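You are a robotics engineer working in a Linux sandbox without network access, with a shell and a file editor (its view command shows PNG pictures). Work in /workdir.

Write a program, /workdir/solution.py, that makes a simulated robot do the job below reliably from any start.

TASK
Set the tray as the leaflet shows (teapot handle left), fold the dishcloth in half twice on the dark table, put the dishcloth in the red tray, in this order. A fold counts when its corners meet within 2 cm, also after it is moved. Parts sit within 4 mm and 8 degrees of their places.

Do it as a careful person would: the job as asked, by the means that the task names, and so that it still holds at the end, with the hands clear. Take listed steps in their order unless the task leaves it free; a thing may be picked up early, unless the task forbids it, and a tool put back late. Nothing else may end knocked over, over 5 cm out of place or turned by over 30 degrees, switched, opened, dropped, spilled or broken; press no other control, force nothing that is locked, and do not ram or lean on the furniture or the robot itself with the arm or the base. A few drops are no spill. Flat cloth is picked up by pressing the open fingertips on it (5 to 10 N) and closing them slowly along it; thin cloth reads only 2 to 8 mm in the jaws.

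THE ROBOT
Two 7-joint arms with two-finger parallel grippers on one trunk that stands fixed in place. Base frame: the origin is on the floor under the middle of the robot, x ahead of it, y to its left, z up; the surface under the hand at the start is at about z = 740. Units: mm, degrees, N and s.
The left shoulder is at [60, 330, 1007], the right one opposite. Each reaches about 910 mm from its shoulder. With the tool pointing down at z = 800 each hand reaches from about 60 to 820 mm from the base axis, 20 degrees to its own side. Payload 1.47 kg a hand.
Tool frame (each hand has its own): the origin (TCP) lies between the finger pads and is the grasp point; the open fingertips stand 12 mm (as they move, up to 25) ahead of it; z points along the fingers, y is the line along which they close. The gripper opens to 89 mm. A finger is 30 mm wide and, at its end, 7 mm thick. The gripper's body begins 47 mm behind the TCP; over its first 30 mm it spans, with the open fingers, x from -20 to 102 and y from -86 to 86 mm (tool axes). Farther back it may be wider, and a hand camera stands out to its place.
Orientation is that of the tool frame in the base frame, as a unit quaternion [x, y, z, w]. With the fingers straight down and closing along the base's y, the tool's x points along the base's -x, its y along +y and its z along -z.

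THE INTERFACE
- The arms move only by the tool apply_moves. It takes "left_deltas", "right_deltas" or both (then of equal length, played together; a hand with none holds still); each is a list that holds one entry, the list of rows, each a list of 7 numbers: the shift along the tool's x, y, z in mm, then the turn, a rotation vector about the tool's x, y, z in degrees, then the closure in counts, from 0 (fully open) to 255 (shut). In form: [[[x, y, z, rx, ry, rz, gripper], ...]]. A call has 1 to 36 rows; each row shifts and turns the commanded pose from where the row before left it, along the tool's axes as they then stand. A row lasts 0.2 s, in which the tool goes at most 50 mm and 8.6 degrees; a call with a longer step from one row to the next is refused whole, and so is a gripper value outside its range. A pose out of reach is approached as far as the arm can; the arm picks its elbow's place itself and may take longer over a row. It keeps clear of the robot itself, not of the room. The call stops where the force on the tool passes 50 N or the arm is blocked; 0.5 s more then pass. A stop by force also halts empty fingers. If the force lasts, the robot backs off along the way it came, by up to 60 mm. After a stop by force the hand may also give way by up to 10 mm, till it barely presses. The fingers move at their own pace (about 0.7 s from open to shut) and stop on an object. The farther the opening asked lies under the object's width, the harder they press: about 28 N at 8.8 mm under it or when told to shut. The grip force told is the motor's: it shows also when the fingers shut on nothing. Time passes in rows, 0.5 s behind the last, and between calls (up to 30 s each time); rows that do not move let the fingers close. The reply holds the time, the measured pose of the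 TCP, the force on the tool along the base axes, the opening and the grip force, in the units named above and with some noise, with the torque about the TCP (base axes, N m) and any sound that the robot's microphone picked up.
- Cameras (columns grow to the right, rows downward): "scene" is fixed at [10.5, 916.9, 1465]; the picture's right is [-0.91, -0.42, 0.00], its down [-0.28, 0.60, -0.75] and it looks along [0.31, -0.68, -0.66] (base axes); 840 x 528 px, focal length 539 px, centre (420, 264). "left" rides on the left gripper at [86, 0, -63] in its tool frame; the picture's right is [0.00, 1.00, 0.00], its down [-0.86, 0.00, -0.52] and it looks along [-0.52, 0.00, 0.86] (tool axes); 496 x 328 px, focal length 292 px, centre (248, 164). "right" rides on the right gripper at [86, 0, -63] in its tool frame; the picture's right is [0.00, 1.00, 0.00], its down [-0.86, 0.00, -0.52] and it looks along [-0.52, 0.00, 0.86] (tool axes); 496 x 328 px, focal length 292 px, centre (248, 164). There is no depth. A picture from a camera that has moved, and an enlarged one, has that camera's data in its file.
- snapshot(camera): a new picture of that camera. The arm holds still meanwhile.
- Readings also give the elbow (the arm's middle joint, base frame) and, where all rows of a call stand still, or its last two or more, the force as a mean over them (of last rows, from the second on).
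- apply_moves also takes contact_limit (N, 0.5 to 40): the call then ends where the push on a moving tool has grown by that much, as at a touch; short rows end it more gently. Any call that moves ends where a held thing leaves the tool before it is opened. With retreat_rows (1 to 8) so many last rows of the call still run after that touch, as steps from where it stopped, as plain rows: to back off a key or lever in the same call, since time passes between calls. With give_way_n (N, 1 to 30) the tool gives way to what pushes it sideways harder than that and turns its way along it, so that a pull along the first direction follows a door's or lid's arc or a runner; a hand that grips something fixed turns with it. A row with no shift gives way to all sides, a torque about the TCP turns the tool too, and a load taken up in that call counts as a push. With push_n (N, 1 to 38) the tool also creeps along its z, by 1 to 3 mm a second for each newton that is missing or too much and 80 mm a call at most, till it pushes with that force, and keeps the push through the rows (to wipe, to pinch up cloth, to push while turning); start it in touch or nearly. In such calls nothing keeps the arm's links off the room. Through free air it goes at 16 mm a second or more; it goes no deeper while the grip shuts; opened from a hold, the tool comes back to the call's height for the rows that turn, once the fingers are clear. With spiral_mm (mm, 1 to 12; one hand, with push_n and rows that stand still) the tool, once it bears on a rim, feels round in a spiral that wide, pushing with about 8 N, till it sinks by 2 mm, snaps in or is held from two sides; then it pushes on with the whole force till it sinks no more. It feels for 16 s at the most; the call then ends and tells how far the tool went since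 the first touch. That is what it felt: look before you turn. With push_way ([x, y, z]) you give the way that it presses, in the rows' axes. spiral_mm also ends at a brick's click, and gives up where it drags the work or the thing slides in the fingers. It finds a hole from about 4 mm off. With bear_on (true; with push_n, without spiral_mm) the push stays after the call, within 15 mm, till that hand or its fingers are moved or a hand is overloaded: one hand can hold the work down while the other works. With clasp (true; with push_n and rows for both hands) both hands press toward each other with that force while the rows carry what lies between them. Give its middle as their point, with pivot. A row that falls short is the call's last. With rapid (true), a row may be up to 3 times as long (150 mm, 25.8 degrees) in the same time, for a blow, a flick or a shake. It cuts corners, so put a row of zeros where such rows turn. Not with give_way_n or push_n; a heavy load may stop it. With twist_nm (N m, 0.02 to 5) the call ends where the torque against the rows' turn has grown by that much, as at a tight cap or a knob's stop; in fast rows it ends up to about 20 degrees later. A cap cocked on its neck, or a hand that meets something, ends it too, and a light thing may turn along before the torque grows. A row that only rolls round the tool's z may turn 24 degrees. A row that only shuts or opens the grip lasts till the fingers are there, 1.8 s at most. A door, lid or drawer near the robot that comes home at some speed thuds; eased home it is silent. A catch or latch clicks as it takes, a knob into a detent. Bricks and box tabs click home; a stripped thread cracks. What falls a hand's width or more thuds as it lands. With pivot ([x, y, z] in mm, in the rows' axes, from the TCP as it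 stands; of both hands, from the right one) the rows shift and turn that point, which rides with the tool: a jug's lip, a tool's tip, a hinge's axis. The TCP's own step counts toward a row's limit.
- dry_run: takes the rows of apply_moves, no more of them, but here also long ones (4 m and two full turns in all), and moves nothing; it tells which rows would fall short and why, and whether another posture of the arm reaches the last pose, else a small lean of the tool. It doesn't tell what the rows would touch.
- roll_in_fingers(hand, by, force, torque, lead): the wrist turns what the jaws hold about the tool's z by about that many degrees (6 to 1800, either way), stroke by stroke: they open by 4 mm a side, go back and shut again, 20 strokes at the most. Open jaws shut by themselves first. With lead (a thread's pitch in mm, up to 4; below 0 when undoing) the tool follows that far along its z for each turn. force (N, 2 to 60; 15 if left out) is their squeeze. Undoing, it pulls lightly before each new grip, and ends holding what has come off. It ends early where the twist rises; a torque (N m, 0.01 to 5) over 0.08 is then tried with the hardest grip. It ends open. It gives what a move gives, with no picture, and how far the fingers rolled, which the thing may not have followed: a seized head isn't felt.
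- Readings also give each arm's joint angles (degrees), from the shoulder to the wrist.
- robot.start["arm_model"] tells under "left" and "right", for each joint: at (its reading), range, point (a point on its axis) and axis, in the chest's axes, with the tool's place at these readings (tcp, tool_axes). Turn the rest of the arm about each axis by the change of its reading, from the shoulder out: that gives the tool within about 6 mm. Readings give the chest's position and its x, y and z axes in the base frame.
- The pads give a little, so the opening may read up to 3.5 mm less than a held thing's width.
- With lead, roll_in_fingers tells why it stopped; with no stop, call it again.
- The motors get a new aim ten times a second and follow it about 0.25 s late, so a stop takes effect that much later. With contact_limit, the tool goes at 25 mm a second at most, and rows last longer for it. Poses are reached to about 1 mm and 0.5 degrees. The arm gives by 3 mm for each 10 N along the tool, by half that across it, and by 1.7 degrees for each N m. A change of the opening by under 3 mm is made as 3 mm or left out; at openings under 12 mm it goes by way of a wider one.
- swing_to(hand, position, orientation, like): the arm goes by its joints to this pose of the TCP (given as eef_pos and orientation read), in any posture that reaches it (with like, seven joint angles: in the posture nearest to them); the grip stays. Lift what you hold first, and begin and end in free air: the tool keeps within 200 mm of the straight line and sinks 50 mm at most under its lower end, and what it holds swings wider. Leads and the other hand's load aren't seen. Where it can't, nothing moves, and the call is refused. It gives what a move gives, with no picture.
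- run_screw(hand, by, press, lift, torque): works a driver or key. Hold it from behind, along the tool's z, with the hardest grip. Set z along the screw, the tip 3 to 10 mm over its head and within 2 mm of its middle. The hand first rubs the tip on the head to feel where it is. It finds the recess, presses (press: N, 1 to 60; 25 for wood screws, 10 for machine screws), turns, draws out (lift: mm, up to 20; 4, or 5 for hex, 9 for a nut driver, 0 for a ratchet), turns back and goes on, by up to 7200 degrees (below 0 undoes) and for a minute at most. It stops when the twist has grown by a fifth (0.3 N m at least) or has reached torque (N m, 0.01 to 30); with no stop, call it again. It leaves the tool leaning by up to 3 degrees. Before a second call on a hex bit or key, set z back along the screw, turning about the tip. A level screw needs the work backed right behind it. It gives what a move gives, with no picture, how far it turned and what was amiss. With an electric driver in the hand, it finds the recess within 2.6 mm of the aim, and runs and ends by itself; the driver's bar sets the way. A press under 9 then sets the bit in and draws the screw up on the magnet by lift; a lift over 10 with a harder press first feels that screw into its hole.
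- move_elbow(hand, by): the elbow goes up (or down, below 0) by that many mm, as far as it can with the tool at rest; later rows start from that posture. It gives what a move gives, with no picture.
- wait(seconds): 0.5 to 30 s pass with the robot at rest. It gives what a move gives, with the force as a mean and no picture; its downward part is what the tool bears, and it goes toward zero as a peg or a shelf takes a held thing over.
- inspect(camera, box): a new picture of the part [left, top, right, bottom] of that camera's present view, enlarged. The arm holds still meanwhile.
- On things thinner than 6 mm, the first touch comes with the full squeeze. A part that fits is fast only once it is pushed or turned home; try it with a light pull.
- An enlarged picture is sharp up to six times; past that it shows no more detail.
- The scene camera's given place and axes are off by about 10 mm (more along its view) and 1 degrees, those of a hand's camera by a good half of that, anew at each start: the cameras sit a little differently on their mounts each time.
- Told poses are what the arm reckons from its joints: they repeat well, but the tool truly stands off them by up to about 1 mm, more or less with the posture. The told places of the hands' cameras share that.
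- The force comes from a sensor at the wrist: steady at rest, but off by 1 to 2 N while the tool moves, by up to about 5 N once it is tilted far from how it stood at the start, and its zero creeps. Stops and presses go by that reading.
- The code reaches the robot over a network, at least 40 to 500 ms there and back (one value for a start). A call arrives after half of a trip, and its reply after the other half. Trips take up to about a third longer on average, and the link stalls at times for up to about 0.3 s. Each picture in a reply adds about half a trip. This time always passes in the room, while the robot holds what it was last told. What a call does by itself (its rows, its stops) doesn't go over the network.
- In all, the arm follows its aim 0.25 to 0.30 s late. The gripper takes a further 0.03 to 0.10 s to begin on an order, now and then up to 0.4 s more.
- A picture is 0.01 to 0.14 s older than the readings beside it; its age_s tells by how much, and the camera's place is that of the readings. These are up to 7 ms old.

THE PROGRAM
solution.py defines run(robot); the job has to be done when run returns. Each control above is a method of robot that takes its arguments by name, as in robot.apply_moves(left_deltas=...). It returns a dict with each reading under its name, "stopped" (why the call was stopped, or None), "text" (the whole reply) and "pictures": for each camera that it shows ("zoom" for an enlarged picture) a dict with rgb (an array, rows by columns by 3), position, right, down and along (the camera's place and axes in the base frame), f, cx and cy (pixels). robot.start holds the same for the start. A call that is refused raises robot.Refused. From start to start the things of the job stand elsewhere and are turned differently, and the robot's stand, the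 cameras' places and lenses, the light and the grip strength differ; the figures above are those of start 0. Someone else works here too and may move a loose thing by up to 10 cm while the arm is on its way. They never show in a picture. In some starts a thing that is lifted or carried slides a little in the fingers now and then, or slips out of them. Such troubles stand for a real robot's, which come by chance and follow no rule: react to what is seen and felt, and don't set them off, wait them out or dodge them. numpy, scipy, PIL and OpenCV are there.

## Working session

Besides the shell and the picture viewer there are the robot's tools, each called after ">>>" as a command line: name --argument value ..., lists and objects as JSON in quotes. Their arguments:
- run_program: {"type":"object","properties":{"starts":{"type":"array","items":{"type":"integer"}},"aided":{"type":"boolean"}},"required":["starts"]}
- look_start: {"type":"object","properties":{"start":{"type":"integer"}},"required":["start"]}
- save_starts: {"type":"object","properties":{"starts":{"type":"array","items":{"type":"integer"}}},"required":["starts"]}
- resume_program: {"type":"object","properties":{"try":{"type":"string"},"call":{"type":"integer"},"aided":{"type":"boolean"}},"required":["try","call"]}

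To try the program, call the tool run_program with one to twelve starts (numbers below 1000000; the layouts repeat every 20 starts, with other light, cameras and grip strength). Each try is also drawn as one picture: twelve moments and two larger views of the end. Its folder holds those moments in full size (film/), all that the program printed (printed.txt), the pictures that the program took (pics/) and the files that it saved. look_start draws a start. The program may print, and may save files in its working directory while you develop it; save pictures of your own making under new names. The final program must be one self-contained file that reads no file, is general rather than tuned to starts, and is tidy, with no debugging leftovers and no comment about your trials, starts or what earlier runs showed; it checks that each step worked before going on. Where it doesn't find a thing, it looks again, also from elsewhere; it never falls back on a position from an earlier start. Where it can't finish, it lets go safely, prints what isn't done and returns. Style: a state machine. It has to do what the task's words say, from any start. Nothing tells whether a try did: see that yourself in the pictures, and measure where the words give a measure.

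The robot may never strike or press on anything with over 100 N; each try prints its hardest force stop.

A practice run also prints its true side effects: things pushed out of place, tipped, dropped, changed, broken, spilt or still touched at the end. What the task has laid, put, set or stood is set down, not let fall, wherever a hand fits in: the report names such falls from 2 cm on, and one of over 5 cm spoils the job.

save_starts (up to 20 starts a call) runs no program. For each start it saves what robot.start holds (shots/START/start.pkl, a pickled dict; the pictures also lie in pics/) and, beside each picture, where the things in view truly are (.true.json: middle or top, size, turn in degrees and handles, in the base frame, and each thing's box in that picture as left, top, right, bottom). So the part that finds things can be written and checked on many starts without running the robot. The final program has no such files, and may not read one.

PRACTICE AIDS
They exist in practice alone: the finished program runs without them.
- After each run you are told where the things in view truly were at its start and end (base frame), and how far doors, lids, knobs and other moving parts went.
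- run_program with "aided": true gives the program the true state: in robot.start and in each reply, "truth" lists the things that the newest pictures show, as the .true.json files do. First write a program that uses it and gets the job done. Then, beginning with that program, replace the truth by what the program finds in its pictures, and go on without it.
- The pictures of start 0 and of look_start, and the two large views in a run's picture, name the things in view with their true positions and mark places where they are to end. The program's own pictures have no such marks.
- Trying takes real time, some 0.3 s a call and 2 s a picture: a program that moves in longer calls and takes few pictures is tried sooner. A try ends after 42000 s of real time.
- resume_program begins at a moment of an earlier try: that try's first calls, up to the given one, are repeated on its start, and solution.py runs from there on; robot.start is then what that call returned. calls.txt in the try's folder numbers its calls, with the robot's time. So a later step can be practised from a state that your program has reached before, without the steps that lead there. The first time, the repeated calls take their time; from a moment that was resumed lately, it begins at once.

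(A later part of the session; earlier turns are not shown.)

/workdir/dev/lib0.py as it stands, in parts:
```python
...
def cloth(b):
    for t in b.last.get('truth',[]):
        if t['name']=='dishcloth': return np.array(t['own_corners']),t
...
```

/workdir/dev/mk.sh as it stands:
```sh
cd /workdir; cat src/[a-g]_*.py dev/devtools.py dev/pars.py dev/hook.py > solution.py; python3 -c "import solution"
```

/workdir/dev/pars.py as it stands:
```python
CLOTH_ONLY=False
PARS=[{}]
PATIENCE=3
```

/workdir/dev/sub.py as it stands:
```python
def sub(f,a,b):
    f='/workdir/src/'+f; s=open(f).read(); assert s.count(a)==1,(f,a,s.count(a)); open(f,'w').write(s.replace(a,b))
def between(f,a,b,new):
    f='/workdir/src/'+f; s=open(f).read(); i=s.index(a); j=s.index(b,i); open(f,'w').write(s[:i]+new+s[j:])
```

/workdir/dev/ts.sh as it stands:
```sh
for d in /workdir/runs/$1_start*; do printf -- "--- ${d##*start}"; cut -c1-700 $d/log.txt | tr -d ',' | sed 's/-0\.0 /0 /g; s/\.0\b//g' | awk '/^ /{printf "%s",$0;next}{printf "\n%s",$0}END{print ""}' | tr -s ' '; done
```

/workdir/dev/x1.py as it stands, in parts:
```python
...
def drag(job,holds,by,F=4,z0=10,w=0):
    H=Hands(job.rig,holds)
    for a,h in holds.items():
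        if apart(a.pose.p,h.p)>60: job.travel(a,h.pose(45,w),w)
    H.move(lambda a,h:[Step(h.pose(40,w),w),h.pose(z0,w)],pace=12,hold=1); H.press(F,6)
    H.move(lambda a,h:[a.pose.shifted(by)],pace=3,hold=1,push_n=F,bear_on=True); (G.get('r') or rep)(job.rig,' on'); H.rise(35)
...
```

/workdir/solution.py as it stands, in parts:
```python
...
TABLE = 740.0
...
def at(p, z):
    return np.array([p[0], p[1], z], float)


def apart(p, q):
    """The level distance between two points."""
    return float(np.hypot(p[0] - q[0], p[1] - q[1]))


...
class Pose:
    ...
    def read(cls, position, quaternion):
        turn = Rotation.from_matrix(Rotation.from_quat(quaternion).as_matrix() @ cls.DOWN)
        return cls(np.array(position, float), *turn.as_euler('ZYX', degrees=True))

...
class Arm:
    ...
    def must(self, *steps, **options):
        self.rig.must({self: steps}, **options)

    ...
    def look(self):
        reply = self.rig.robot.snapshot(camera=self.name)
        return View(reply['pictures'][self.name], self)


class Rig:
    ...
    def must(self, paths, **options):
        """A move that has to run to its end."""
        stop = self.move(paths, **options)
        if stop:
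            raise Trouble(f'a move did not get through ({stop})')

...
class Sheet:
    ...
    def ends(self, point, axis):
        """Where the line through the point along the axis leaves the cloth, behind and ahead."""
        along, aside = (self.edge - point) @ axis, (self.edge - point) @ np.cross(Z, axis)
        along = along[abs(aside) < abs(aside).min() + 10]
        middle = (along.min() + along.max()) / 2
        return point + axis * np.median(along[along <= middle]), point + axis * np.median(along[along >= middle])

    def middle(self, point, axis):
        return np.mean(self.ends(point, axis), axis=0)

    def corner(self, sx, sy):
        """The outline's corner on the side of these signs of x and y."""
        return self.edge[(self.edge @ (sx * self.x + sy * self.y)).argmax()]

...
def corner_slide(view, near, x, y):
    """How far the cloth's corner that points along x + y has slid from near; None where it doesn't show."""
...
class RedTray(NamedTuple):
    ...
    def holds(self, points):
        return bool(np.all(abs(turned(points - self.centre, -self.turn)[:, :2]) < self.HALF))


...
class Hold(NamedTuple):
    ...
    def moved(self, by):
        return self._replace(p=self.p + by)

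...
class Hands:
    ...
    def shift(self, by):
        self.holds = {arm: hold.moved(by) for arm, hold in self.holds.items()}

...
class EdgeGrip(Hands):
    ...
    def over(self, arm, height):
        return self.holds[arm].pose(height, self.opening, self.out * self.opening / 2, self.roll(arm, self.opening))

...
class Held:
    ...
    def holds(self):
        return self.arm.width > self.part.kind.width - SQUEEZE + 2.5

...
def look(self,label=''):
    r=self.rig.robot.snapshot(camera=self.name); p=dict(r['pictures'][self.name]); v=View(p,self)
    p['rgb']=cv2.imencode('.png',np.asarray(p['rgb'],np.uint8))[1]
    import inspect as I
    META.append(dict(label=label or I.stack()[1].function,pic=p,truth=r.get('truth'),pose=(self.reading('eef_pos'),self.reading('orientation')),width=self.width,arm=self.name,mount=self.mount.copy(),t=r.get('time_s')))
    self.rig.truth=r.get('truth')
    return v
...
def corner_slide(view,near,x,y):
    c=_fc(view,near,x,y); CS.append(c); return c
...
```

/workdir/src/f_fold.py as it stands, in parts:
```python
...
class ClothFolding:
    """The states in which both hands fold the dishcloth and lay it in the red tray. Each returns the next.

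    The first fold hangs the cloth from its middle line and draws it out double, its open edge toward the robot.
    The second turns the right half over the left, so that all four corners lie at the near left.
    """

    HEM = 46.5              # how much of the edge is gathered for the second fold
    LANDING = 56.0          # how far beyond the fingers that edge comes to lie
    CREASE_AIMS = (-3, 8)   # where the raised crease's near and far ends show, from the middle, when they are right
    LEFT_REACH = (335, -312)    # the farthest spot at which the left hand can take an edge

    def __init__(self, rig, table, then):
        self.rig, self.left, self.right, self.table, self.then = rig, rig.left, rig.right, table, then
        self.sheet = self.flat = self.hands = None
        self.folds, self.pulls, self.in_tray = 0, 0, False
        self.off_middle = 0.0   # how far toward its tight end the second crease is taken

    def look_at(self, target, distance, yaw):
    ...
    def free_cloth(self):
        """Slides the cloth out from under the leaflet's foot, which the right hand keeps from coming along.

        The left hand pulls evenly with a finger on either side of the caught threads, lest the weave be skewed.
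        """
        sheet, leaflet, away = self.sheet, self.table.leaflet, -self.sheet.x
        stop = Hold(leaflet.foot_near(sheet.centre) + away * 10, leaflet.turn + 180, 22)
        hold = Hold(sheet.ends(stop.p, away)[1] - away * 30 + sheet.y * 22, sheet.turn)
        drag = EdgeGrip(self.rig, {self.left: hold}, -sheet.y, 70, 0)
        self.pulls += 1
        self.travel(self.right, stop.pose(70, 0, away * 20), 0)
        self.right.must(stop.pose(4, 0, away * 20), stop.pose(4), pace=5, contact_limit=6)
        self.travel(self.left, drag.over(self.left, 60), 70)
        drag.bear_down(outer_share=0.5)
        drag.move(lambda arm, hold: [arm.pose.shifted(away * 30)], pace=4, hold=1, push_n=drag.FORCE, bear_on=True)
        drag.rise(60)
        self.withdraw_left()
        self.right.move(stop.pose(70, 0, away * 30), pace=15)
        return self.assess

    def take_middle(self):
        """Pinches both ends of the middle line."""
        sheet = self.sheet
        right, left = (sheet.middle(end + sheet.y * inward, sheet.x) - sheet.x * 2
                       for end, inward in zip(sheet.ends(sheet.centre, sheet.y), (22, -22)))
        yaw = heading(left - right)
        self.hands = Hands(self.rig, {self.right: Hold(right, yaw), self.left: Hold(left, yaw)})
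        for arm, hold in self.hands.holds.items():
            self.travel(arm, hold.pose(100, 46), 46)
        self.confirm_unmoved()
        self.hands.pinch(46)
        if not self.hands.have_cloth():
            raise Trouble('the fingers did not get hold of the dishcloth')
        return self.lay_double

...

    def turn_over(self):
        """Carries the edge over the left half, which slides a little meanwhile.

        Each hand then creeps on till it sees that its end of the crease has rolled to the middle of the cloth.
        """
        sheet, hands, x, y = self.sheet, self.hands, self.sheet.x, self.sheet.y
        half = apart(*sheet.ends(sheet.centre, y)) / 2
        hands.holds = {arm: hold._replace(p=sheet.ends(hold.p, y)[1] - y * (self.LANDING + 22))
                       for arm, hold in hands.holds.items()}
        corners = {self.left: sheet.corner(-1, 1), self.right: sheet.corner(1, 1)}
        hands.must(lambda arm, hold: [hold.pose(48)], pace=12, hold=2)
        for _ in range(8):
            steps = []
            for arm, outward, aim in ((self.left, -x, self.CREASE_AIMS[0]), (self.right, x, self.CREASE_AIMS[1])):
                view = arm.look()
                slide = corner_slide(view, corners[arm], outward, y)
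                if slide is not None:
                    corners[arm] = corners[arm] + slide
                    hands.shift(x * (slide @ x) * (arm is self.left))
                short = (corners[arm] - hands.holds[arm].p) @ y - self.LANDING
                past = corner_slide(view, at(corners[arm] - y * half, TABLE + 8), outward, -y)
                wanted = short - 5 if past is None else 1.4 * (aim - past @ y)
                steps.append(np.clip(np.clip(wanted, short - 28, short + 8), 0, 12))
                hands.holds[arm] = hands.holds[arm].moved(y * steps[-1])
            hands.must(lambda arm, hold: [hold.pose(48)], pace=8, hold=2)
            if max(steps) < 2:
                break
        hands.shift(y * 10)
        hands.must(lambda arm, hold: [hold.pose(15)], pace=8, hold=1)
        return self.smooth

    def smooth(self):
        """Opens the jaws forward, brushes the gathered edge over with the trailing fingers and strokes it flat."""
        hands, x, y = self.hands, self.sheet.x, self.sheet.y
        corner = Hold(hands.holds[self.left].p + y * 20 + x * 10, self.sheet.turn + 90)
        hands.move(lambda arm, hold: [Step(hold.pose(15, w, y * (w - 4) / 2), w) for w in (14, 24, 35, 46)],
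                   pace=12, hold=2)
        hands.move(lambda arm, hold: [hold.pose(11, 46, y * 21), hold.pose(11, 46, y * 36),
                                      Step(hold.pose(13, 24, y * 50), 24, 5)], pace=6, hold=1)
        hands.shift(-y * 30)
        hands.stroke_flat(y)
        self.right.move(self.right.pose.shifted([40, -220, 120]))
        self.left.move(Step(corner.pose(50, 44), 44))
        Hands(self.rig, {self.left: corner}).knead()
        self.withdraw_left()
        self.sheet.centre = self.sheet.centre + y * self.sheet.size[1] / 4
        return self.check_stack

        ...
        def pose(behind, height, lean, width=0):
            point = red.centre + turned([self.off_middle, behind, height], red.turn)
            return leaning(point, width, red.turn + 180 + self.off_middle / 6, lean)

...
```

View /workdir/dev/a.png

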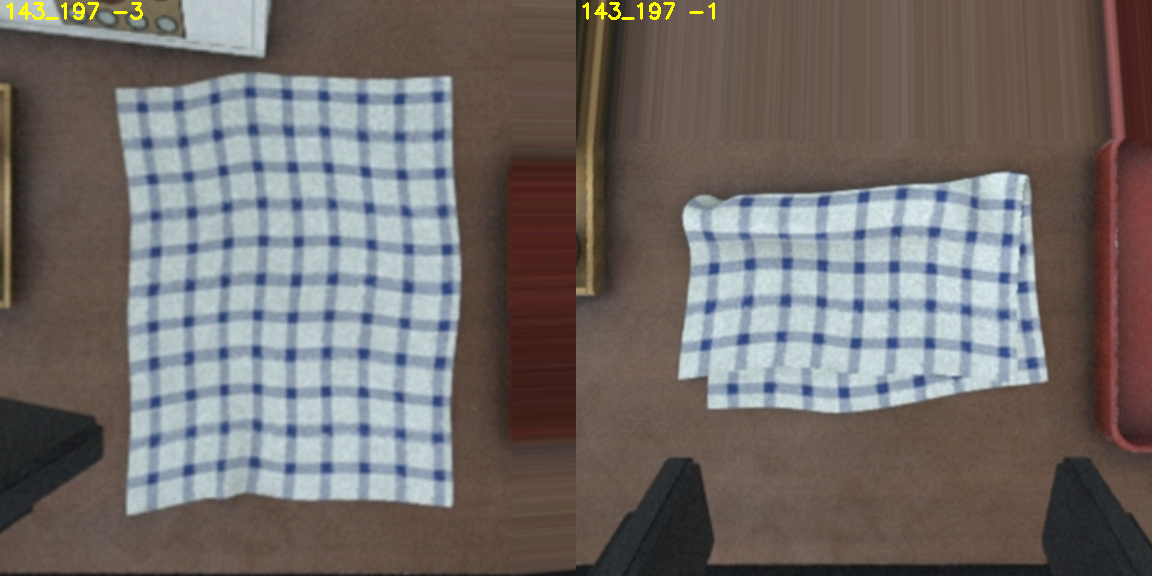

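```bash
cd /workdir && python3 - <<'EOF'
import sys; sys.path.insert(0,'/workdir/dev')
from sub import *
sub('f_fold.py',"- away * 30 + sheet.y * 22, sheet.turn)","- away * 30 + sheet.y * 4, sheet.turn)")
sub('f_fold.py',"{self.left: hold}, -sheet.y, 70, 0)","{self.left: hold}, -sheet.y, 36, 0)")
sub('f_fold.py',"drag.over(self.left, 60), 70)","drag.over(self.left, 60), drag.opening)")
sub('f_fold.py','''        right, left = (sheet.middle(end + sheet.y * inward, sheet.x) - sheet.x * 2
                       for end, inward in zip(sheet.ends(sheet.centre, sheet.y), (22, -22)))
''','''        right, left = sheet.ends(sheet.centre, sheet.y)
        right = sheet.middle(right + sheet.y * 22, sheet.x) - sheet.x
        left = sheet.middle(left - sheet.y * 22, sheet.x) + sheet.x * 2
''')
sub('f_fold.py',"    CREASE_AIMS = (-3, 8)   # where the raised crease's near and far ends show, from the middle, when they are right\n","")
between('f_fold.py','    def turn_over','    def smooth','''    def turn_over(self):
        """Carries the edge over the left half, which slides a little meanwhile.

        The hands then creep on till they see that both ends of the crease have rolled to the middle of the cloth.
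        A thicker grip goes with a rounder crease, which shows farther in.
        """
        sheet, hands, x, y = self.sheet, self.hands, self.sheet.x, self.sheet.y
        half = apart(*sheet.ends(sheet.centre, y)) / 2
        hands.holds = {arm: hold._replace(p=sheet.ends(hold.p, y)[1] - y * (self.LANDING + 24) - x * 5)
                       for arm, hold in hands.holds.items()}
        corners = {self.left: sheet.corner(-1, 1), self.right: sheet.corner(1, 1)}
        hands.must(lambda arm, hold: [hold.pose(48)], pace=12, hold=2)
        for _ in range(10):
            shorts, lacks = [], []
            for arm, outward, aim in ((self.left, -x, self.right.width / 5 - 3.5), (self.right, x, 7)):
                view = arm.look()
                slide = corner_slide(view, corners[arm], outward, y)
                if slide is not None:
                    corners[arm] = corners[arm] + slide
                    hands.shift(x * (slide @ x) * (arm is self.left))
                past = corner_slide(view, at(corners[arm] - y * half, TABLE + 8), outward, -y)
                shorts.append((corners[arm] - hands.holds[arm].p) @ y - self.LANDING)
                lacks.append(shorts[-1] - 5 if past is None else aim - past @ y)
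            wanted = np.minimum(np.multiply(lacks, 1.4), lacks[0] + 0.3 * lacks[1])
            steps = np.clip(wanted, np.subtract(shorts, 28), np.add(shorts, 8)).clip(0, 9)
            for arm, step in zip(corners, steps):
                hands.holds[arm] = hands.holds[arm].moved(y * step)
            hands.must(lambda arm, hold: [hold.pose(48)], pace=8, hold=2)
            if max(steps) < 1.5:
                break
        hands.shift(y * 10)
        hands.must(lambda arm, hold: [hold.pose(15)], pace=8, hold=1)
        return self.smooth

''')
EOF
sed -i 's/CLOTH_ONLY=False/CLOTH_ONLY=True/' dev/pars.py; sh dev/mk.sh; grep -n "CLOTH_ONLY" dev/*.py | cut -c1-80; python3 - <<'EOF'
import glob
for d in sorted(glob.glob('/workdir/runs/10[01]_*')+glob.glob('/workdir/runs/115_*')): print(d[14:], 'CLOTH_ONLY=True' in open(d+'/solution.py').read(),end=' ')
EOF
```

```text
dev/hook.py:74:        if n=='survey' and CLOTH_ONLY:
dev/mid_pars.py:1:CLOTH_ONLY=True
dev/pars.py:1:CLOTH_ONLY=True
100_start155 False 100_start157 False 100_start161 False 100_start162 False 100_start163 False 100_start164 False 100_start165 False 100_start166 False 101_start155 False 101_start162 False 101_start163 False 101_start167 False 101_start168 False 101_start169 False 101_start170 False 101_start171 False 115_start172 True 115_start173 True 115_start174 True 115_start175 True 115_start176 True 115_start178 True 
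```

```bash
cd /workdir && sed -i 's/CLOTH_ONLY=True/CLOTH_ONLY=False/' dev/pars.py; sh dev/mk.sh
```

```text
(no output)
```

>>> run_program --starts '[70,71,77,66,59,75,90,97]' --aided true

```text
start 70: the program ran to its end; ended at 582 s after 293 calls; force stops 0; side effects: none; picture: runs/144_start70/film.png
truly, at the start (base frame, mm): clay teapot middle [274.0, 381.0, 772.0], turned -10.0 degrees; tea strainer middle [232.0, 251.0, 758.0], turned 99.0 degrees; teapot lid middle [245.0, 170.0, 756.0], turned 87.0 degrees; green tea caddy middle [549.0, 506.0, 775.0], turned -78.0 degrees; caddy lid middle [341.0, 224.0, 750.0], turned 94.0 degrees; tasting cup middle [315.0, 514.0, 765.0], turned -79.0 degrees; tasting cup middle [650.0, 605.0, 765.0], turned -61.0 degrees; tasting cup middle [460.0, 543.0, 765.0], turned 46.0 degrees; tasting cup middle [345.0, 623.0, 765.0], turned 60.0 degrees; dishcloth middle [428.0, -33.0, 741.0], its own corners [[243.0, 97.0, 741.0], [261.0, -175.0, 741.0], [604.0, -158.0, 741.0], [586.0, 115.0, 742.0]], 100% lying open; dark table top [530.0, 100.0, 740.0], turned -90.0 degrees; towel basket top [400.0, -300.0, 745.0], turned -90.0 degrees; bamboo tea tray middle [485.0, 325.0, 748.0], turned -90.0 degrees; red tray middle [400.0, -300.0, 755.0], turned -90.0 degrees; tea tray leaflet middle [721.0, 326.0, 873.0], turned -96.0 degrees
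truly, at the end (base frame, mm): clay teapot middle [529.0, 373.0, 780.0], turned -176.0 degrees; teapot lid middle [519.0, 345.0, 823.0], turned 128.0 degrees; tasting cup middle [432.0, 229.0, 773.0], turned -142.0 degrees; tasting cup middle [434.0, 421.0, 773.0], turned -121.0 degrees; tasting cup middle [432.0, 293.0, 773.0], turned -79.0 degrees; tasting cup middle [433.0, 357.0, 773.0], turned 140.0 degrees; dishcloth middle [399.0, -302.0, 749.0], its own corners [[312.0, -233.0, 748.0], [327.0, -234.0, 751.0], [326.0, -243.0, 750.0], [320.0, -241.0, 746.0]], 28% lying open; towel basket top [400.0, -300.0, 745.0], turned -90.0 degrees; bamboo tea tray middle [485.0, 325.0, 748.0], turned -90.0 degrees; red tray middle [400.0, -300.0, 755.0], turned -90.0 degrees; tea tray leaflet middle [721.0, 326.0, 873.0], turned -96.0 degrees
Done.

start 71: the program ran to its end; ended at 529 s after 286 calls; force stops 0; side effects: none; picture: runs/144_start71/film.png
truly, at the start (base frame, mm): clay teapot middle [415.0, 356.0, 772.0], turned -3.0 degrees; tea strainer middle [331.0, 190.0, 758.0], turned 95.0 degrees; teapot lid middle [345.0, 109.0, 756.0], turned 84.0 degrees; green tea caddy middle [442.0, 223.0, 775.0], turned 100.0 degrees; caddy lid middle [576.0, 94.0, 750.0], turned 160.0 degrees; tasting cup middle [613.0, 477.0, 765.0], turned -10.0 degrees; tasting cup middle [518.0, 539.0, 765.0], turned 153.0 degrees; tasting cup middle [681.0, 586.0, 765.0], turned -40.0 degrees; tasting cup middle [411.0, 516.0, 765.0], turned 85.0 degrees; dishcloth middle [469.0, -89.0, 741.0], its own corners [[295.0, 56.0, 741.0], [292.0, -217.0, 741.0], [635.0, -228.0, 741.0], [638.0, 46.0, 742.0]], 100% lying open; dark table top [630.0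, 50.0, 740.0], turned -90.0 degrees; towel basket top [500.0, -350.0, 745.0], turned -90.0 degrees; red tray middle [500.0, -350.0, 755.0], turned -90.0 degrees; bamboo tea tray middle [585.0, 275.0, 748.0], turned -90.0 degrees; tea tray leaflet middle [826.0, 205.0, 873.0], turned -78.0 degrees
truly, at the end (base frame, mm): clay teapot middle [633.0, 322.0, 780.0], turned 179.0 degrees; teapot lid middle [620.0, 295.0, 823.0], turned 124.0 degrees; green tea caddy middle [626.0, 187.0, 783.0], turned 80.0 degrees; caddy lid middle [627.0, 187.0, 815.0], turned -132.0 degrees; tasting cup middle [533.0, 179.0, 773.0], turned -40.0 degrees; tasting cup middle [533.0, 244.0, 773.0], turned 32.0 degrees; tasting cup middle [533.0, 371.0, 773.0], turned 30.0 degrees; tasting cup middle [533.0, 307.0, 773.0], turned -176.0 degrees; dishcloth middle [492.0, -351.0, 749.0], its own corners [[401.0, -293.0, 748.0], [399.0, -296.0, 753.0], [403.0, -308.0, 754.0], [413.0, -296.0, 746.0]], 28% lying open; dark table top [630.0, 50.0, 740.0], turned -90.0 degrees; towel basket top [500.0, -350.0, 745.0], turned -90.0 degrees; red tray middle [500.0, -350.0, 755.0], turned -90.0 degrees; bamboo tea tray middle [585.0, 275.0, 748.0], turned -90.0 degrees
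Done.

start 77: the program ran to its end; ended at 664 s after 329 calls; force stops 0; side effects: none; picture: runs/144_start77/film.png
truly, at the start (base frame, mm): clay teapot middle [320.0, 373.0, 772.0], turned 178.0 degrees; tea strainer middle [251.0, 240.0, 758.0], turned 31.0 degrees; teapot lid middle [259.0, 61.0, 756.0], turned 88.0 degrees; green tea caddy middle [299.0, 145.0, 775.0], turned 61.0 degrees; caddy lid middle [342.0, 68.0, 750.0], turned 90.0 degrees; tasting cup middle [366.0, 506.0, 765.0], turned -35.0 degrees; tasting cup middle [478.0, 514.0, 765.0], turned -155.0 degrees; tasting cup middle [459.0, 422.0, 765.0], turned -156.0 degrees; tasting cup middle [706.0, 375.0, 765.0], turned 77.0 degrees; dishcloth middle [437.0, -129.0, 741.0], its own corners [[260.0, 13.0, 741.0], [261.0, -261.0, 741.0], [605.0, -265.0, 741.0], [603.0, 9.0, 742.0]], 100% lying open; dark table top [530.0, 0.0, 740.0], turned -90.0 degrees; towel basket top [400.0, -400.0, 745.0], turned -90.0 degrees; bamboo tea tray middle [485.0, 225.0, 748.0], turned -90.0 degrees; tea tray leaflet middle [718.0, 90.0, 873.0], turned -96.0 degrees; red tray middle [400.0, -400.0, 755.0], turned -90.0 degrees
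truly, at the end (base frame, mm): clay teapot middle [532.0, 272.0, 780.0], turned 180.0 degrees; tea strainer middle [520.0, 245.0, 796.0], turned 157.0 degrees; teapot lid middle [520.0, 245.0, 823.0], turned 168.0 degrees; green tea caddy middle [524.0, 137.0, 783.0], turned 61.0 degrees; caddy lid middle [525.0, 137.0, 814.0], turned 102.0 degrees; tasting cup middle [434.0, 193.0, 773.0], turned -165.0 degrees; tasting cup middle [433.0, 258.0, 773.0], turned 134.0 degrees; tasting cup middle [433.0, 130.0, 773.0], turned 164.0 degrees; tasting cup middle [433.0, 320.0, 773.0], turned 67.0 degrees; dishcloth middle [401.0, -401.0, 749.0], its own corners [[316.0, -331.0, 748.0], [324.0, -335.0, 753.0], [324.0, -342.0, 756.0], [327.0, -336.0, 746.0]], 27% lying open; dark table top [530.0, 0.0, 740.0], turned -90.0 degrees; towel basket top [400.0, -400.0, 745.0], turned -90.0 degrees; red tray middle [400.0, -400.0, 755.0], turned -90.0 degrees; bamboo tea tray middle [485.0, 225.0, 748.0], turned -90.0 degrees
free_cloth: a move did not get through (the move fell short)
Done.

start 66: the program ran to its end; ended at 711 s after 329 calls; force stops 0; side effects: none; picture: runs/144_start66/film.png
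truly, at the start (base frame, mm): clay teapot middle [292.0, 293.0, 772.0], turned 0.0 degrees; tea strainer middle [292.0, 444.0, 758.0], turned -4.0 degrees; teapot lid middle [262.0, 75.0, 756.0], turned -103.0 degrees; green tea caddy middle [349.0, 153.0, 775.0], turned 77.0 degrees; caddy lid middle [274.0, 165.0, 750.0], turned 89.0 degrees; tasting cup middle [631.0, 499.0, 765.0], turned -167.0 degrees; tasting cup middle [471.0, 522.0, 765.0], turned 70.0 degrees; tasting cup middle [381.0, 528.0, 765.0], turned -154.0 degrees; tasting cup middle [420.0, 424.0, 765.0], turned 22.0 degrees; dishcloth middle [378.0, -126.0, 741.0], its own corners [[189.0, -3.0, 741.0], [217.0, -274.0, 741.0], [559.0, -244.0, 741.0], [530.0, 28.0, 742.0]], 100% lying open; dark table top [530.0, 0.0, 740.0], turned -90.0 degrees; towel basket top [400.0, -400.0, 745.0], turned -90.0 degrees; bamboo tea tray middle [485.0, 225.0, 748.0], turned -90.0 degrees; tea tray leaflet middle [701.0, 210.0, 873.0], turned -87.0 degrees; red tray middle [400.0, -400.0, 755.0], turned -90.0 degrees
truly, at the end (base frame, mm): clay teapot middle [533.0, 272.0, 780.0], turned 178.0 degrees; tea strainer middle [520.0, 245.0, 796.0], turned 85.0 degrees; teapot lid middle [520.0, 245.0, 823.0], turned -13.0 degrees; green tea caddy middle [525.0, 136.0, 783.0], turned 46.0 degrees; caddy lid middle [526.0, 136.0, 815.0], turned 106.0 degrees; tasting cup middle [433.0, 321.0, 773.0], turned 173.0 degrees; tasting cup middle [433.0, 193.0, 773.0], turned -50.0 degrees; tasting cup middle [433.0, 257.0, 773.0], turned -54.0 degrees; tasting cup middle [433.0, 128.0, 773.0], turned -19.0 degrees; dishcloth middle [400.0, -406.0, 749.0], its own corners [[317.0, -335.0, 748.0], [318.0, -339.0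, 755.0], [321.0, -351.0, 755.0], [327.0, -340.0, 746.0]], 28% lying open; towel basket top [400.0, -400.0, 745.0], turned -90.0 degrees; red tray middle [400.0, -400.0, 755.0], turned -90.0 degrees; bamboo tea tray middle [485.0, 225.0, 748.0], turned -90.0 degrees; tea tray leaflet middle [701.0, 210.0, 873.0], turned -87.0 degrees
grip: the strainer is not where it was
Done.

start 59: the program ran to its end; ended at 503 s after 291 calls; force stops 0; side effects: none; picture: runs/144_start59/film.png
truly, at the start (base frame, mm): clay teapot middle [387.0, 286.0, 772.0], turned 165.0 degrees; tea strainer middle [362.0, 157.0, 758.0], turned 91.0 degrees; teapot lid middle [331.0, 69.0, 756.0], turned 98.0 degrees; green tea caddy middle [448.0, 158.0, 775.0], turned 94.0 degrees; caddy lid middle [415.0, 41.0, 750.0], turned -2.0 degrees; tasting cup middle [335.0, 411.0, 765.0], turned 88.0 degrees; tasting cup middle [352.0, 527.0, 765.0], turned -109.0 degrees; tasting cup middle [557.0, 455.0, 765.0], turned -63.0 degrees; tasting cup middle [702.0, 424.0, 765.0], turned -118.0 degrees; dishcloth middle [489.0, -125.0, 741.0], its own corners [[316.0, 20.0, 741.0], [311.0, -253.0, 741.0], [654.0, -264.0, 741.0], [659.0, 9.0, 742.0]], 100% lying open; dark table top [630.0, 0.0, 740.0], turned -90.0 degrees; bamboo tea tray middle [585.0, 225.0, 748.0], turned -90.0 degrees; red tray middle [500.0, -400.0, 755.0], turned -90.0 degrees; tea tray leaflet middle [831.0, 120.0, 873.0], turned -86.0 degrees
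truly, at the end (base frame, mm): clay teapot middle [631.0, 272.0, 780.0], turned -179.0 degrees; teapot lid middle [621.0, 245.0, 823.0], turned 128.0 degrees; tasting cup middle [533.0, 257.0, 773.0], turned 19.0 degrees; tasting cup middle [532.0, 321.0, 773.0], turned -49.0 degrees; tasting cup middle [533.0, 129.0, 773.0], turned -93.0 degrees; tasting cup middle [533.0, 193.0, 773.0], turned 62.0 degrees; dishcloth middle [500.0, -401.0, 749.0], its own corners [[417.0, -329.0, 748.0], [416.0, -335.0, 754.0], [423.0, -342.0, 754.0], [427.0, -334.0, 746.0]], 27% lying open; towel basket top [500.0, -400.0, 745.0], turned -90.0 degrees; red tray middle [500.0, -400.0, 755.0], turned -90.0 degrees; bamboo tea tray middle [585.0, 225.0, 748.0], turned -90.0 degrees
Done.

start 75: the program ran to its end; ended at 599 s after 308 calls; force stops 0; side effects: none; picture: runs/144_start75/film.png
truly, at the start (base frame, mm): clay teapot middle [361.0, 380.0, 772.0], turned 1.0 degrees; tea strainer middle [326.0, 255.0, 758.0], turned 90.0 degrees; teapot lid middle [287.0, 166.0, 756.0], turned 92.0 degrees; green tea caddy middle [311.0, 520.0, 775.0], turned 139.0 degrees; caddy lid middle [401.0, 169.0, 750.0], turned 104.0 degrees; tasting cup middle [461.0, 614.0, 765.0], turned -47.0 degrees; tasting cup middle [621.0, 515.0, 765.0], turned 72.0 degrees; tasting cup middle [395.0, 517.0, 765.0], turned 165.0 degrees; tasting cup middle [562.0, 624.0, 765.0], turned 100.0 degrees; dishcloth middle [487.0, -35.0, 741.0], its own corners [[323.0, 120.0, 741.0], [302.0, -152.0, 741.0], [644.0, -184.0, 741.0], [664.0, 89.0, 742.0]], 100% lying open; dark table top [580.0, 100.0, 740.0], turned -90.0 degrees; towel basket top [450.0, -300.0, 745.0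], turned -90.0 degrees; bamboo tea tray middle [535.0, 325.0, 748.0], turned -90.0 degrees; red tray middle [450.0, -300.0, 755.0], turned -90.0 degrees
truly, at the end (base frame, mm): clay teapot middle [581.0, 372.0, 780.0], turned -179.0 degrees; tea strainer middle [569.0, 345.0, 796.0], turned 105.0 degrees; teapot lid middle [569.0, 344.0, 823.0], turned 132.0 degrees; green tea caddy middle [575.0, 236.0, 783.0], turned 59.0 degrees; caddy lid middle [575.0, 236.0, 814.0], turned 104.0 degrees; tasting cup middle [483.0, 358.0, 773.0], turned 43.0 degrees; tasting cup middle [483.0, 293.0, 773.0], turned -138.0 degrees; tasting cup middle [483.0, 228.0, 773.0], turned 125.0 degrees; tasting cup middle [483.0, 421.0, 773.0], turned 171.0 degrees; dishcloth middle [455.0, -304.0, 749.0], its own corners [[373.0, -232.0, 748.0], [373.0, -238.0, 754.0], [373.0, -248.0, 754.0], [383.0, -236.0, 746.0]], 27% lying open; towel basket top [450.0, -300.0, 745.0], turned -90.0 degrees; bamboo tea tray middle [535.0, 325.0, 748.0], turned -90.0 degrees; red tray middle [450.0, -300.0, 755.0], turned -90.0 degrees; tea tray leaflet middle [782.0, 252.0, 873.0], turned -87.0 degrees
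grip: the strainer is not where it was
Done.

start 90: the program ran to its end; ended at 612 s after 315 calls; force stops 0; side effects: none; picture: runs/144_start90/film.png
truly, at the start (base frame, mm): clay teapot middle [274.0, 381.0, 772.0], turned -10.0 degrees; tea strainer middle [231.0, 251.0, 758.0], turned 99.0 degrees; teapot lid middle [244.0, 170.0, 756.0], turned 87.0 degrees; green tea caddy middle [549.0, 506.0, 775.0], turned -78.0 degrees; caddy lid middle [341.0, 224.0, 750.0], turned 95.0 degrees; tasting cup middle [314.0, 514.0, 765.0], turned -79.0 degrees; tasting cup middle [650.0, 605.0, 765.0], turned -61.0 degrees; tasting cup middle [459.0, 543.0, 765.0], turned 46.0 degrees; tasting cup middle [344.0, 623.0, 765.0], turned 60.0 degrees; dishcloth middle [428.0, -33.0, 741.0], its own corners [[243.0, 98.0, 741.0], [261.0, -175.0, 741.0], [604.0, -158.0, 741.0], [586.0, 115.0, 742.0]], 100% lying open; dark table top [530.0, 100.0, 740.0], turned -90.0 degrees; towel basket top [400.0, -300.0, 745.0], turned -90.0 degrees; bamboo tea tray middle [485.0, 325.0, 748.0], turned -90.0 degrees; red tray middle [400.0, -300.0, 755.0], turned -90.0 degrees; tea tray leaflet middle [721.0, 326.0, 873.0], turned -96.0 degrees
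truly, at the end (base frame, mm): clay teapot middle [532.0, 372.0, 780.0], turned -179.0 degrees; teapot lid middle [520.0, 345.0, 823.0], turned 127.0 degrees; green tea caddy middle [524.0, 237.0, 783.0], turned -122.0 degrees; caddy lid middle [525.0, 237.0, 814.0], turned 113.0 degrees; tasting cup middle [433.0, 229.0, 773.0], turned -139.0 degrees; tasting cup middle [433.0, 422.0, 773.0], turned -92.0 degrees; tasting cup middle [433.0, 293.0, 773.0], turned -84.0 degrees; tasting cup middle [433.0, 357.0, 773.0], turned -40.0 degrees; dishcloth middle [408.0, -296.0, 749.0], its own corners [[329.0, -218.0, 748.0], [341.0, -220.0, 752.0], [337.0, -235.0, 755.0], [338.0, -223.0, 746.0]], 27% lying open; dark table top [530.0, 100.0, 740.0], turned -90.0 degrees; towel basket top [400.0, -300.0, 745.0], turned -90.0 degrees; bamboo tea tray middle [485.0, 325.0, 748.0], turned -90.0 degrees; red tray middle [400.0, -300.0, 755.0], turned -90.0 degrees; tea tray leaflet middle [721.0, 326.0, 873.0], turned -96.0 degrees
grip: the caddy is not where it was
Done.

start 97: the program ran to its end; ended at 576 s after 314 calls; force stops 0; side effects: none; picture: runs/144_start97/film.png
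truly, at the start (base frame, mm): clay teapot middle [321.0, 373.0, 772.0], turned 178.0 degrees; tea strainer middle [252.0, 240.0, 758.0], turned 30.0 degrees; teapot lid middle [259.0, 61.0, 756.0], turned 88.0 degrees; green tea caddy middle [300.0, 145.0, 775.0], turned 61.0 degrees; caddy lid middle [342.0, 68.0, 750.0], turned 90.0 degrees; tasting cup middle [366.0, 505.0, 765.0], turned -35.0 degrees; tasting cup middle [478.0, 514.0, 765.0], turned -155.0 degrees; tasting cup middle [460.0, 422.0, 765.0], turned -156.0 degrees; tasting cup middle [706.0, 375.0, 765.0], turned 77.0 degrees; dishcloth middle [437.0, -130.0, 741.0], its own corners [[260.0, 12.0, 741.0], [261.0, -261.0, 741.0], [605.0, -265.0, 741.0], [603.0, 9.0, 742.0]], 100% lying open; dark table top [530.0, 0.0, 740.0], turned -90.0 degrees; towel basket top [400.0, -400.0, 745.0], turned -90.0 degrees; bamboo tea tray middle [485.0, 225.0, 748.0], turned -90.0 degrees; tea tray leaflet middle [718.0, 90.0, 873.0], turned -96.0 degrees
truly, at the end (base frame, mm): clay teapot middle [532.0, 272.0, 780.0], turned -179.0 degrees; teapot lid middle [518.0, 244.0, 823.0], turned 167.0 degrees; green tea caddy middle [525.0, 136.0, 783.0], turned 62.0 degrees; caddy lid middle [525.0, 136.0, 814.0], turned 101.0 degrees; tasting cup middle [433.0, 193.0, 773.0], turned -165.0 degrees; tasting cup middle [433.0, 256.0, 773.0], turned 134.0 degrees; tasting cup middle [432.0, 128.0, 773.0], turned 165.0 degrees; tasting cup middle [433.0, 321.0, 773.0], turned 77.0 degrees; dishcloth middle [401.0, -400.0, 750.0], its own corners [[321.0, -329.0, 748.0], [323.0, -334.0, 756.0], [322.0, -342.0, 754.0], [329.0, -335.0, 746.0]], 27% lying open; dark table top [530.0, 0.0, 740.0], turned -90.0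 degrees; towel basket top [400.0, -400.0, 745.0], turned -90.0 degrees; red tray middle [400.0, -400.0, 755.0], turned -90.0 degrees; bamboo tea tray middle [485.0, 225.0, 748.0], turned -90.0 degrees
Done.
```

```bash
cd /workdir && sh dev/ts.sh 144
```

```text
--- 59
TEA 294
e1 [-7 1 -11 3] [179 285] w 9.3 10.2 sh 0 cr -18 -13 -9 -2 -2 -2 / -12 -2 0 2 4 7 down(2 7) 0 -50 16|5 -51 12|11 -2 -2
STACK(1 -2) -5 -5 6|7 -10 7|11 -3 -2 max 18 16 sz 179 142 st -9 7 bw 3.8
_TRAY -1 -6 6|6 -13 6|10 -5 -2 max 15 14 sz 174 142 st -4 11 
--- 66
TROUBLE grip the strainer is not where it was 125 pic 20 77.2 88.9 [15.3 94.3 0 0]
TEA 458
e1 [-6 0 -12 2] [176 285] w 6.8 9.6 sh 0 cr -20 -15 -12 -6 -4 / -12 -6 -5 5 13 down(2 6) -3 -50 15|2 -49 11|12 -1 -2
STACK(0 0) -2 -2 7|2 -12 6|13 -2 -2 max 17 15 sz 179 142 st -3 11 bw 3.6
_TRAY 1 -4 7|4 -16 7|10 -5 -2 max 17 16 sz 174 139 st -2 13 
--- 70
TEA 351
e1 [-8 3 -10 5] [177 285] w 7.6 4.8 sh 0 cr -20 -14 -9 -4 / -4 0 0 6 down(4 5) -1 -51 17|6 -50 13|10 -4 -2
STACK(-4 -2) 13 3 9|15 -7 11|11 -3 -1 max 19 16 sz 178 140 st -9 7 bw 4.4
_TRAY 15 -1 3|14 -10 2|8 -8 -2 max 17 17 sz 172 144 st -9 9 
--- 71
off caddy lid [-0.8 0 1 3]
TEA 308
e1 [-5 1 -13 2] [178 285] w 8.1 13.2 sh 0 cr -20 -16 -8 -6 -2 / -10 -2 -2 6 12 down(2 6) 0 -49 16|4 -49 11|12 -3 -2
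STACK(2 0) -2 2 8|2 -8 7|12 -3 -1 max 17 14 sz 179 143 st -3 10 bw 3.3
_TRAY -2 -3 5|2 -15 6|12 -3 -2 max 17 15 sz 175 144 st -5 8 
--- 75
TROUBLE grip the strainer is not where it was 93 pic 18 74.1 88.7 [-84.1 -51.1 0 0]
TEA 363
e1 [-2 0 -12 1] [179 286] w 6.8 5.3 sh 0 cr -15 -12 -8 -2 / -7 -3 -3 4 down(1 5) -1 -53 17|1 -52 11|11 -1 -1
STACK(-2 -5) -2 -5 4|-2 -16 5|12 -1 -1 max 21 20 sz 180 144 st 1 9 bw 3.1
_TRAY 0 -6 6|0 -16 6|10 -4 -2 max 17 16 sz 176 143 st 2 13 
--- 77
TEA 351
STOP 404.4 the move fell short [('left' [313 -30 848] [35 5 20 132 -3 43 -101])] ['left hand out of reach approached as far as the arm can: row 23 (row 23: the arm would meet the other arm; short by 22 mm and 7 degrees)']
TROUBLE free_cloth a move did not get through (the move fell short) 404 pic 70 35.7 0 [344.1 273.3]
e1 [-3 2 -14 5] [179 281] w 5.9 3.5 sh 0 cr -18 -13 -5 -4 -4 -3 -3 / -12 -6 0 2 3 2 4 down(2 2) 3 -50 18|5 -51 12|13 -4 -2
STACK(-7 -3) 11 -3 4|9 -11 5|14 -3 -1 max 15 14 sz 179 142 st -2 9 bw 3.8
_TRAY 8 -4 5|8 -11 8|11 -5 -2 max 15 13 sz 173 140 st -5 10 
--- 90
TROUBLE grip the caddy is not where it was 161 pic 30 66.4 88.8 [8.3 -74.9 0 0]
TEA 393
e1 [-7 2 -10 3] [177 285] w 8.4 4.8 sh 0 cr -14 -14 -4 / 0 0 10 down(-1 1) -2 -56 18|6 -56 13|10 -3 -2
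STACK(-4 0) 12 -1 9|14 -18 9|10 -2 -2 max 24 22 sz 175 141 st -7 16 bw 2.4
_TRAY 12 -2 4|8 -17 7|9 -5 -2 max 20 18 sz 175 142 st -4 15 
--- 97
TEA 319
e1 [-2 3 -12 6] [180 283] w 8.5 3.2 sh 0 cr -18 -8 -4 -4 -2 / -7 -3 1 2 2 down(2 0) 3 -58 20|6 -57 12|12 -5 -2
STACK(-2 -6) 2 -5 8|4 -14 10|13 -3 -1 max 17 14 sz 178 142 st -3 10 bw 4
_TRAY 2 -5 8|1 -13 6|8 -6 -2 max 14 13 sz 174 141 st 1 9 
```

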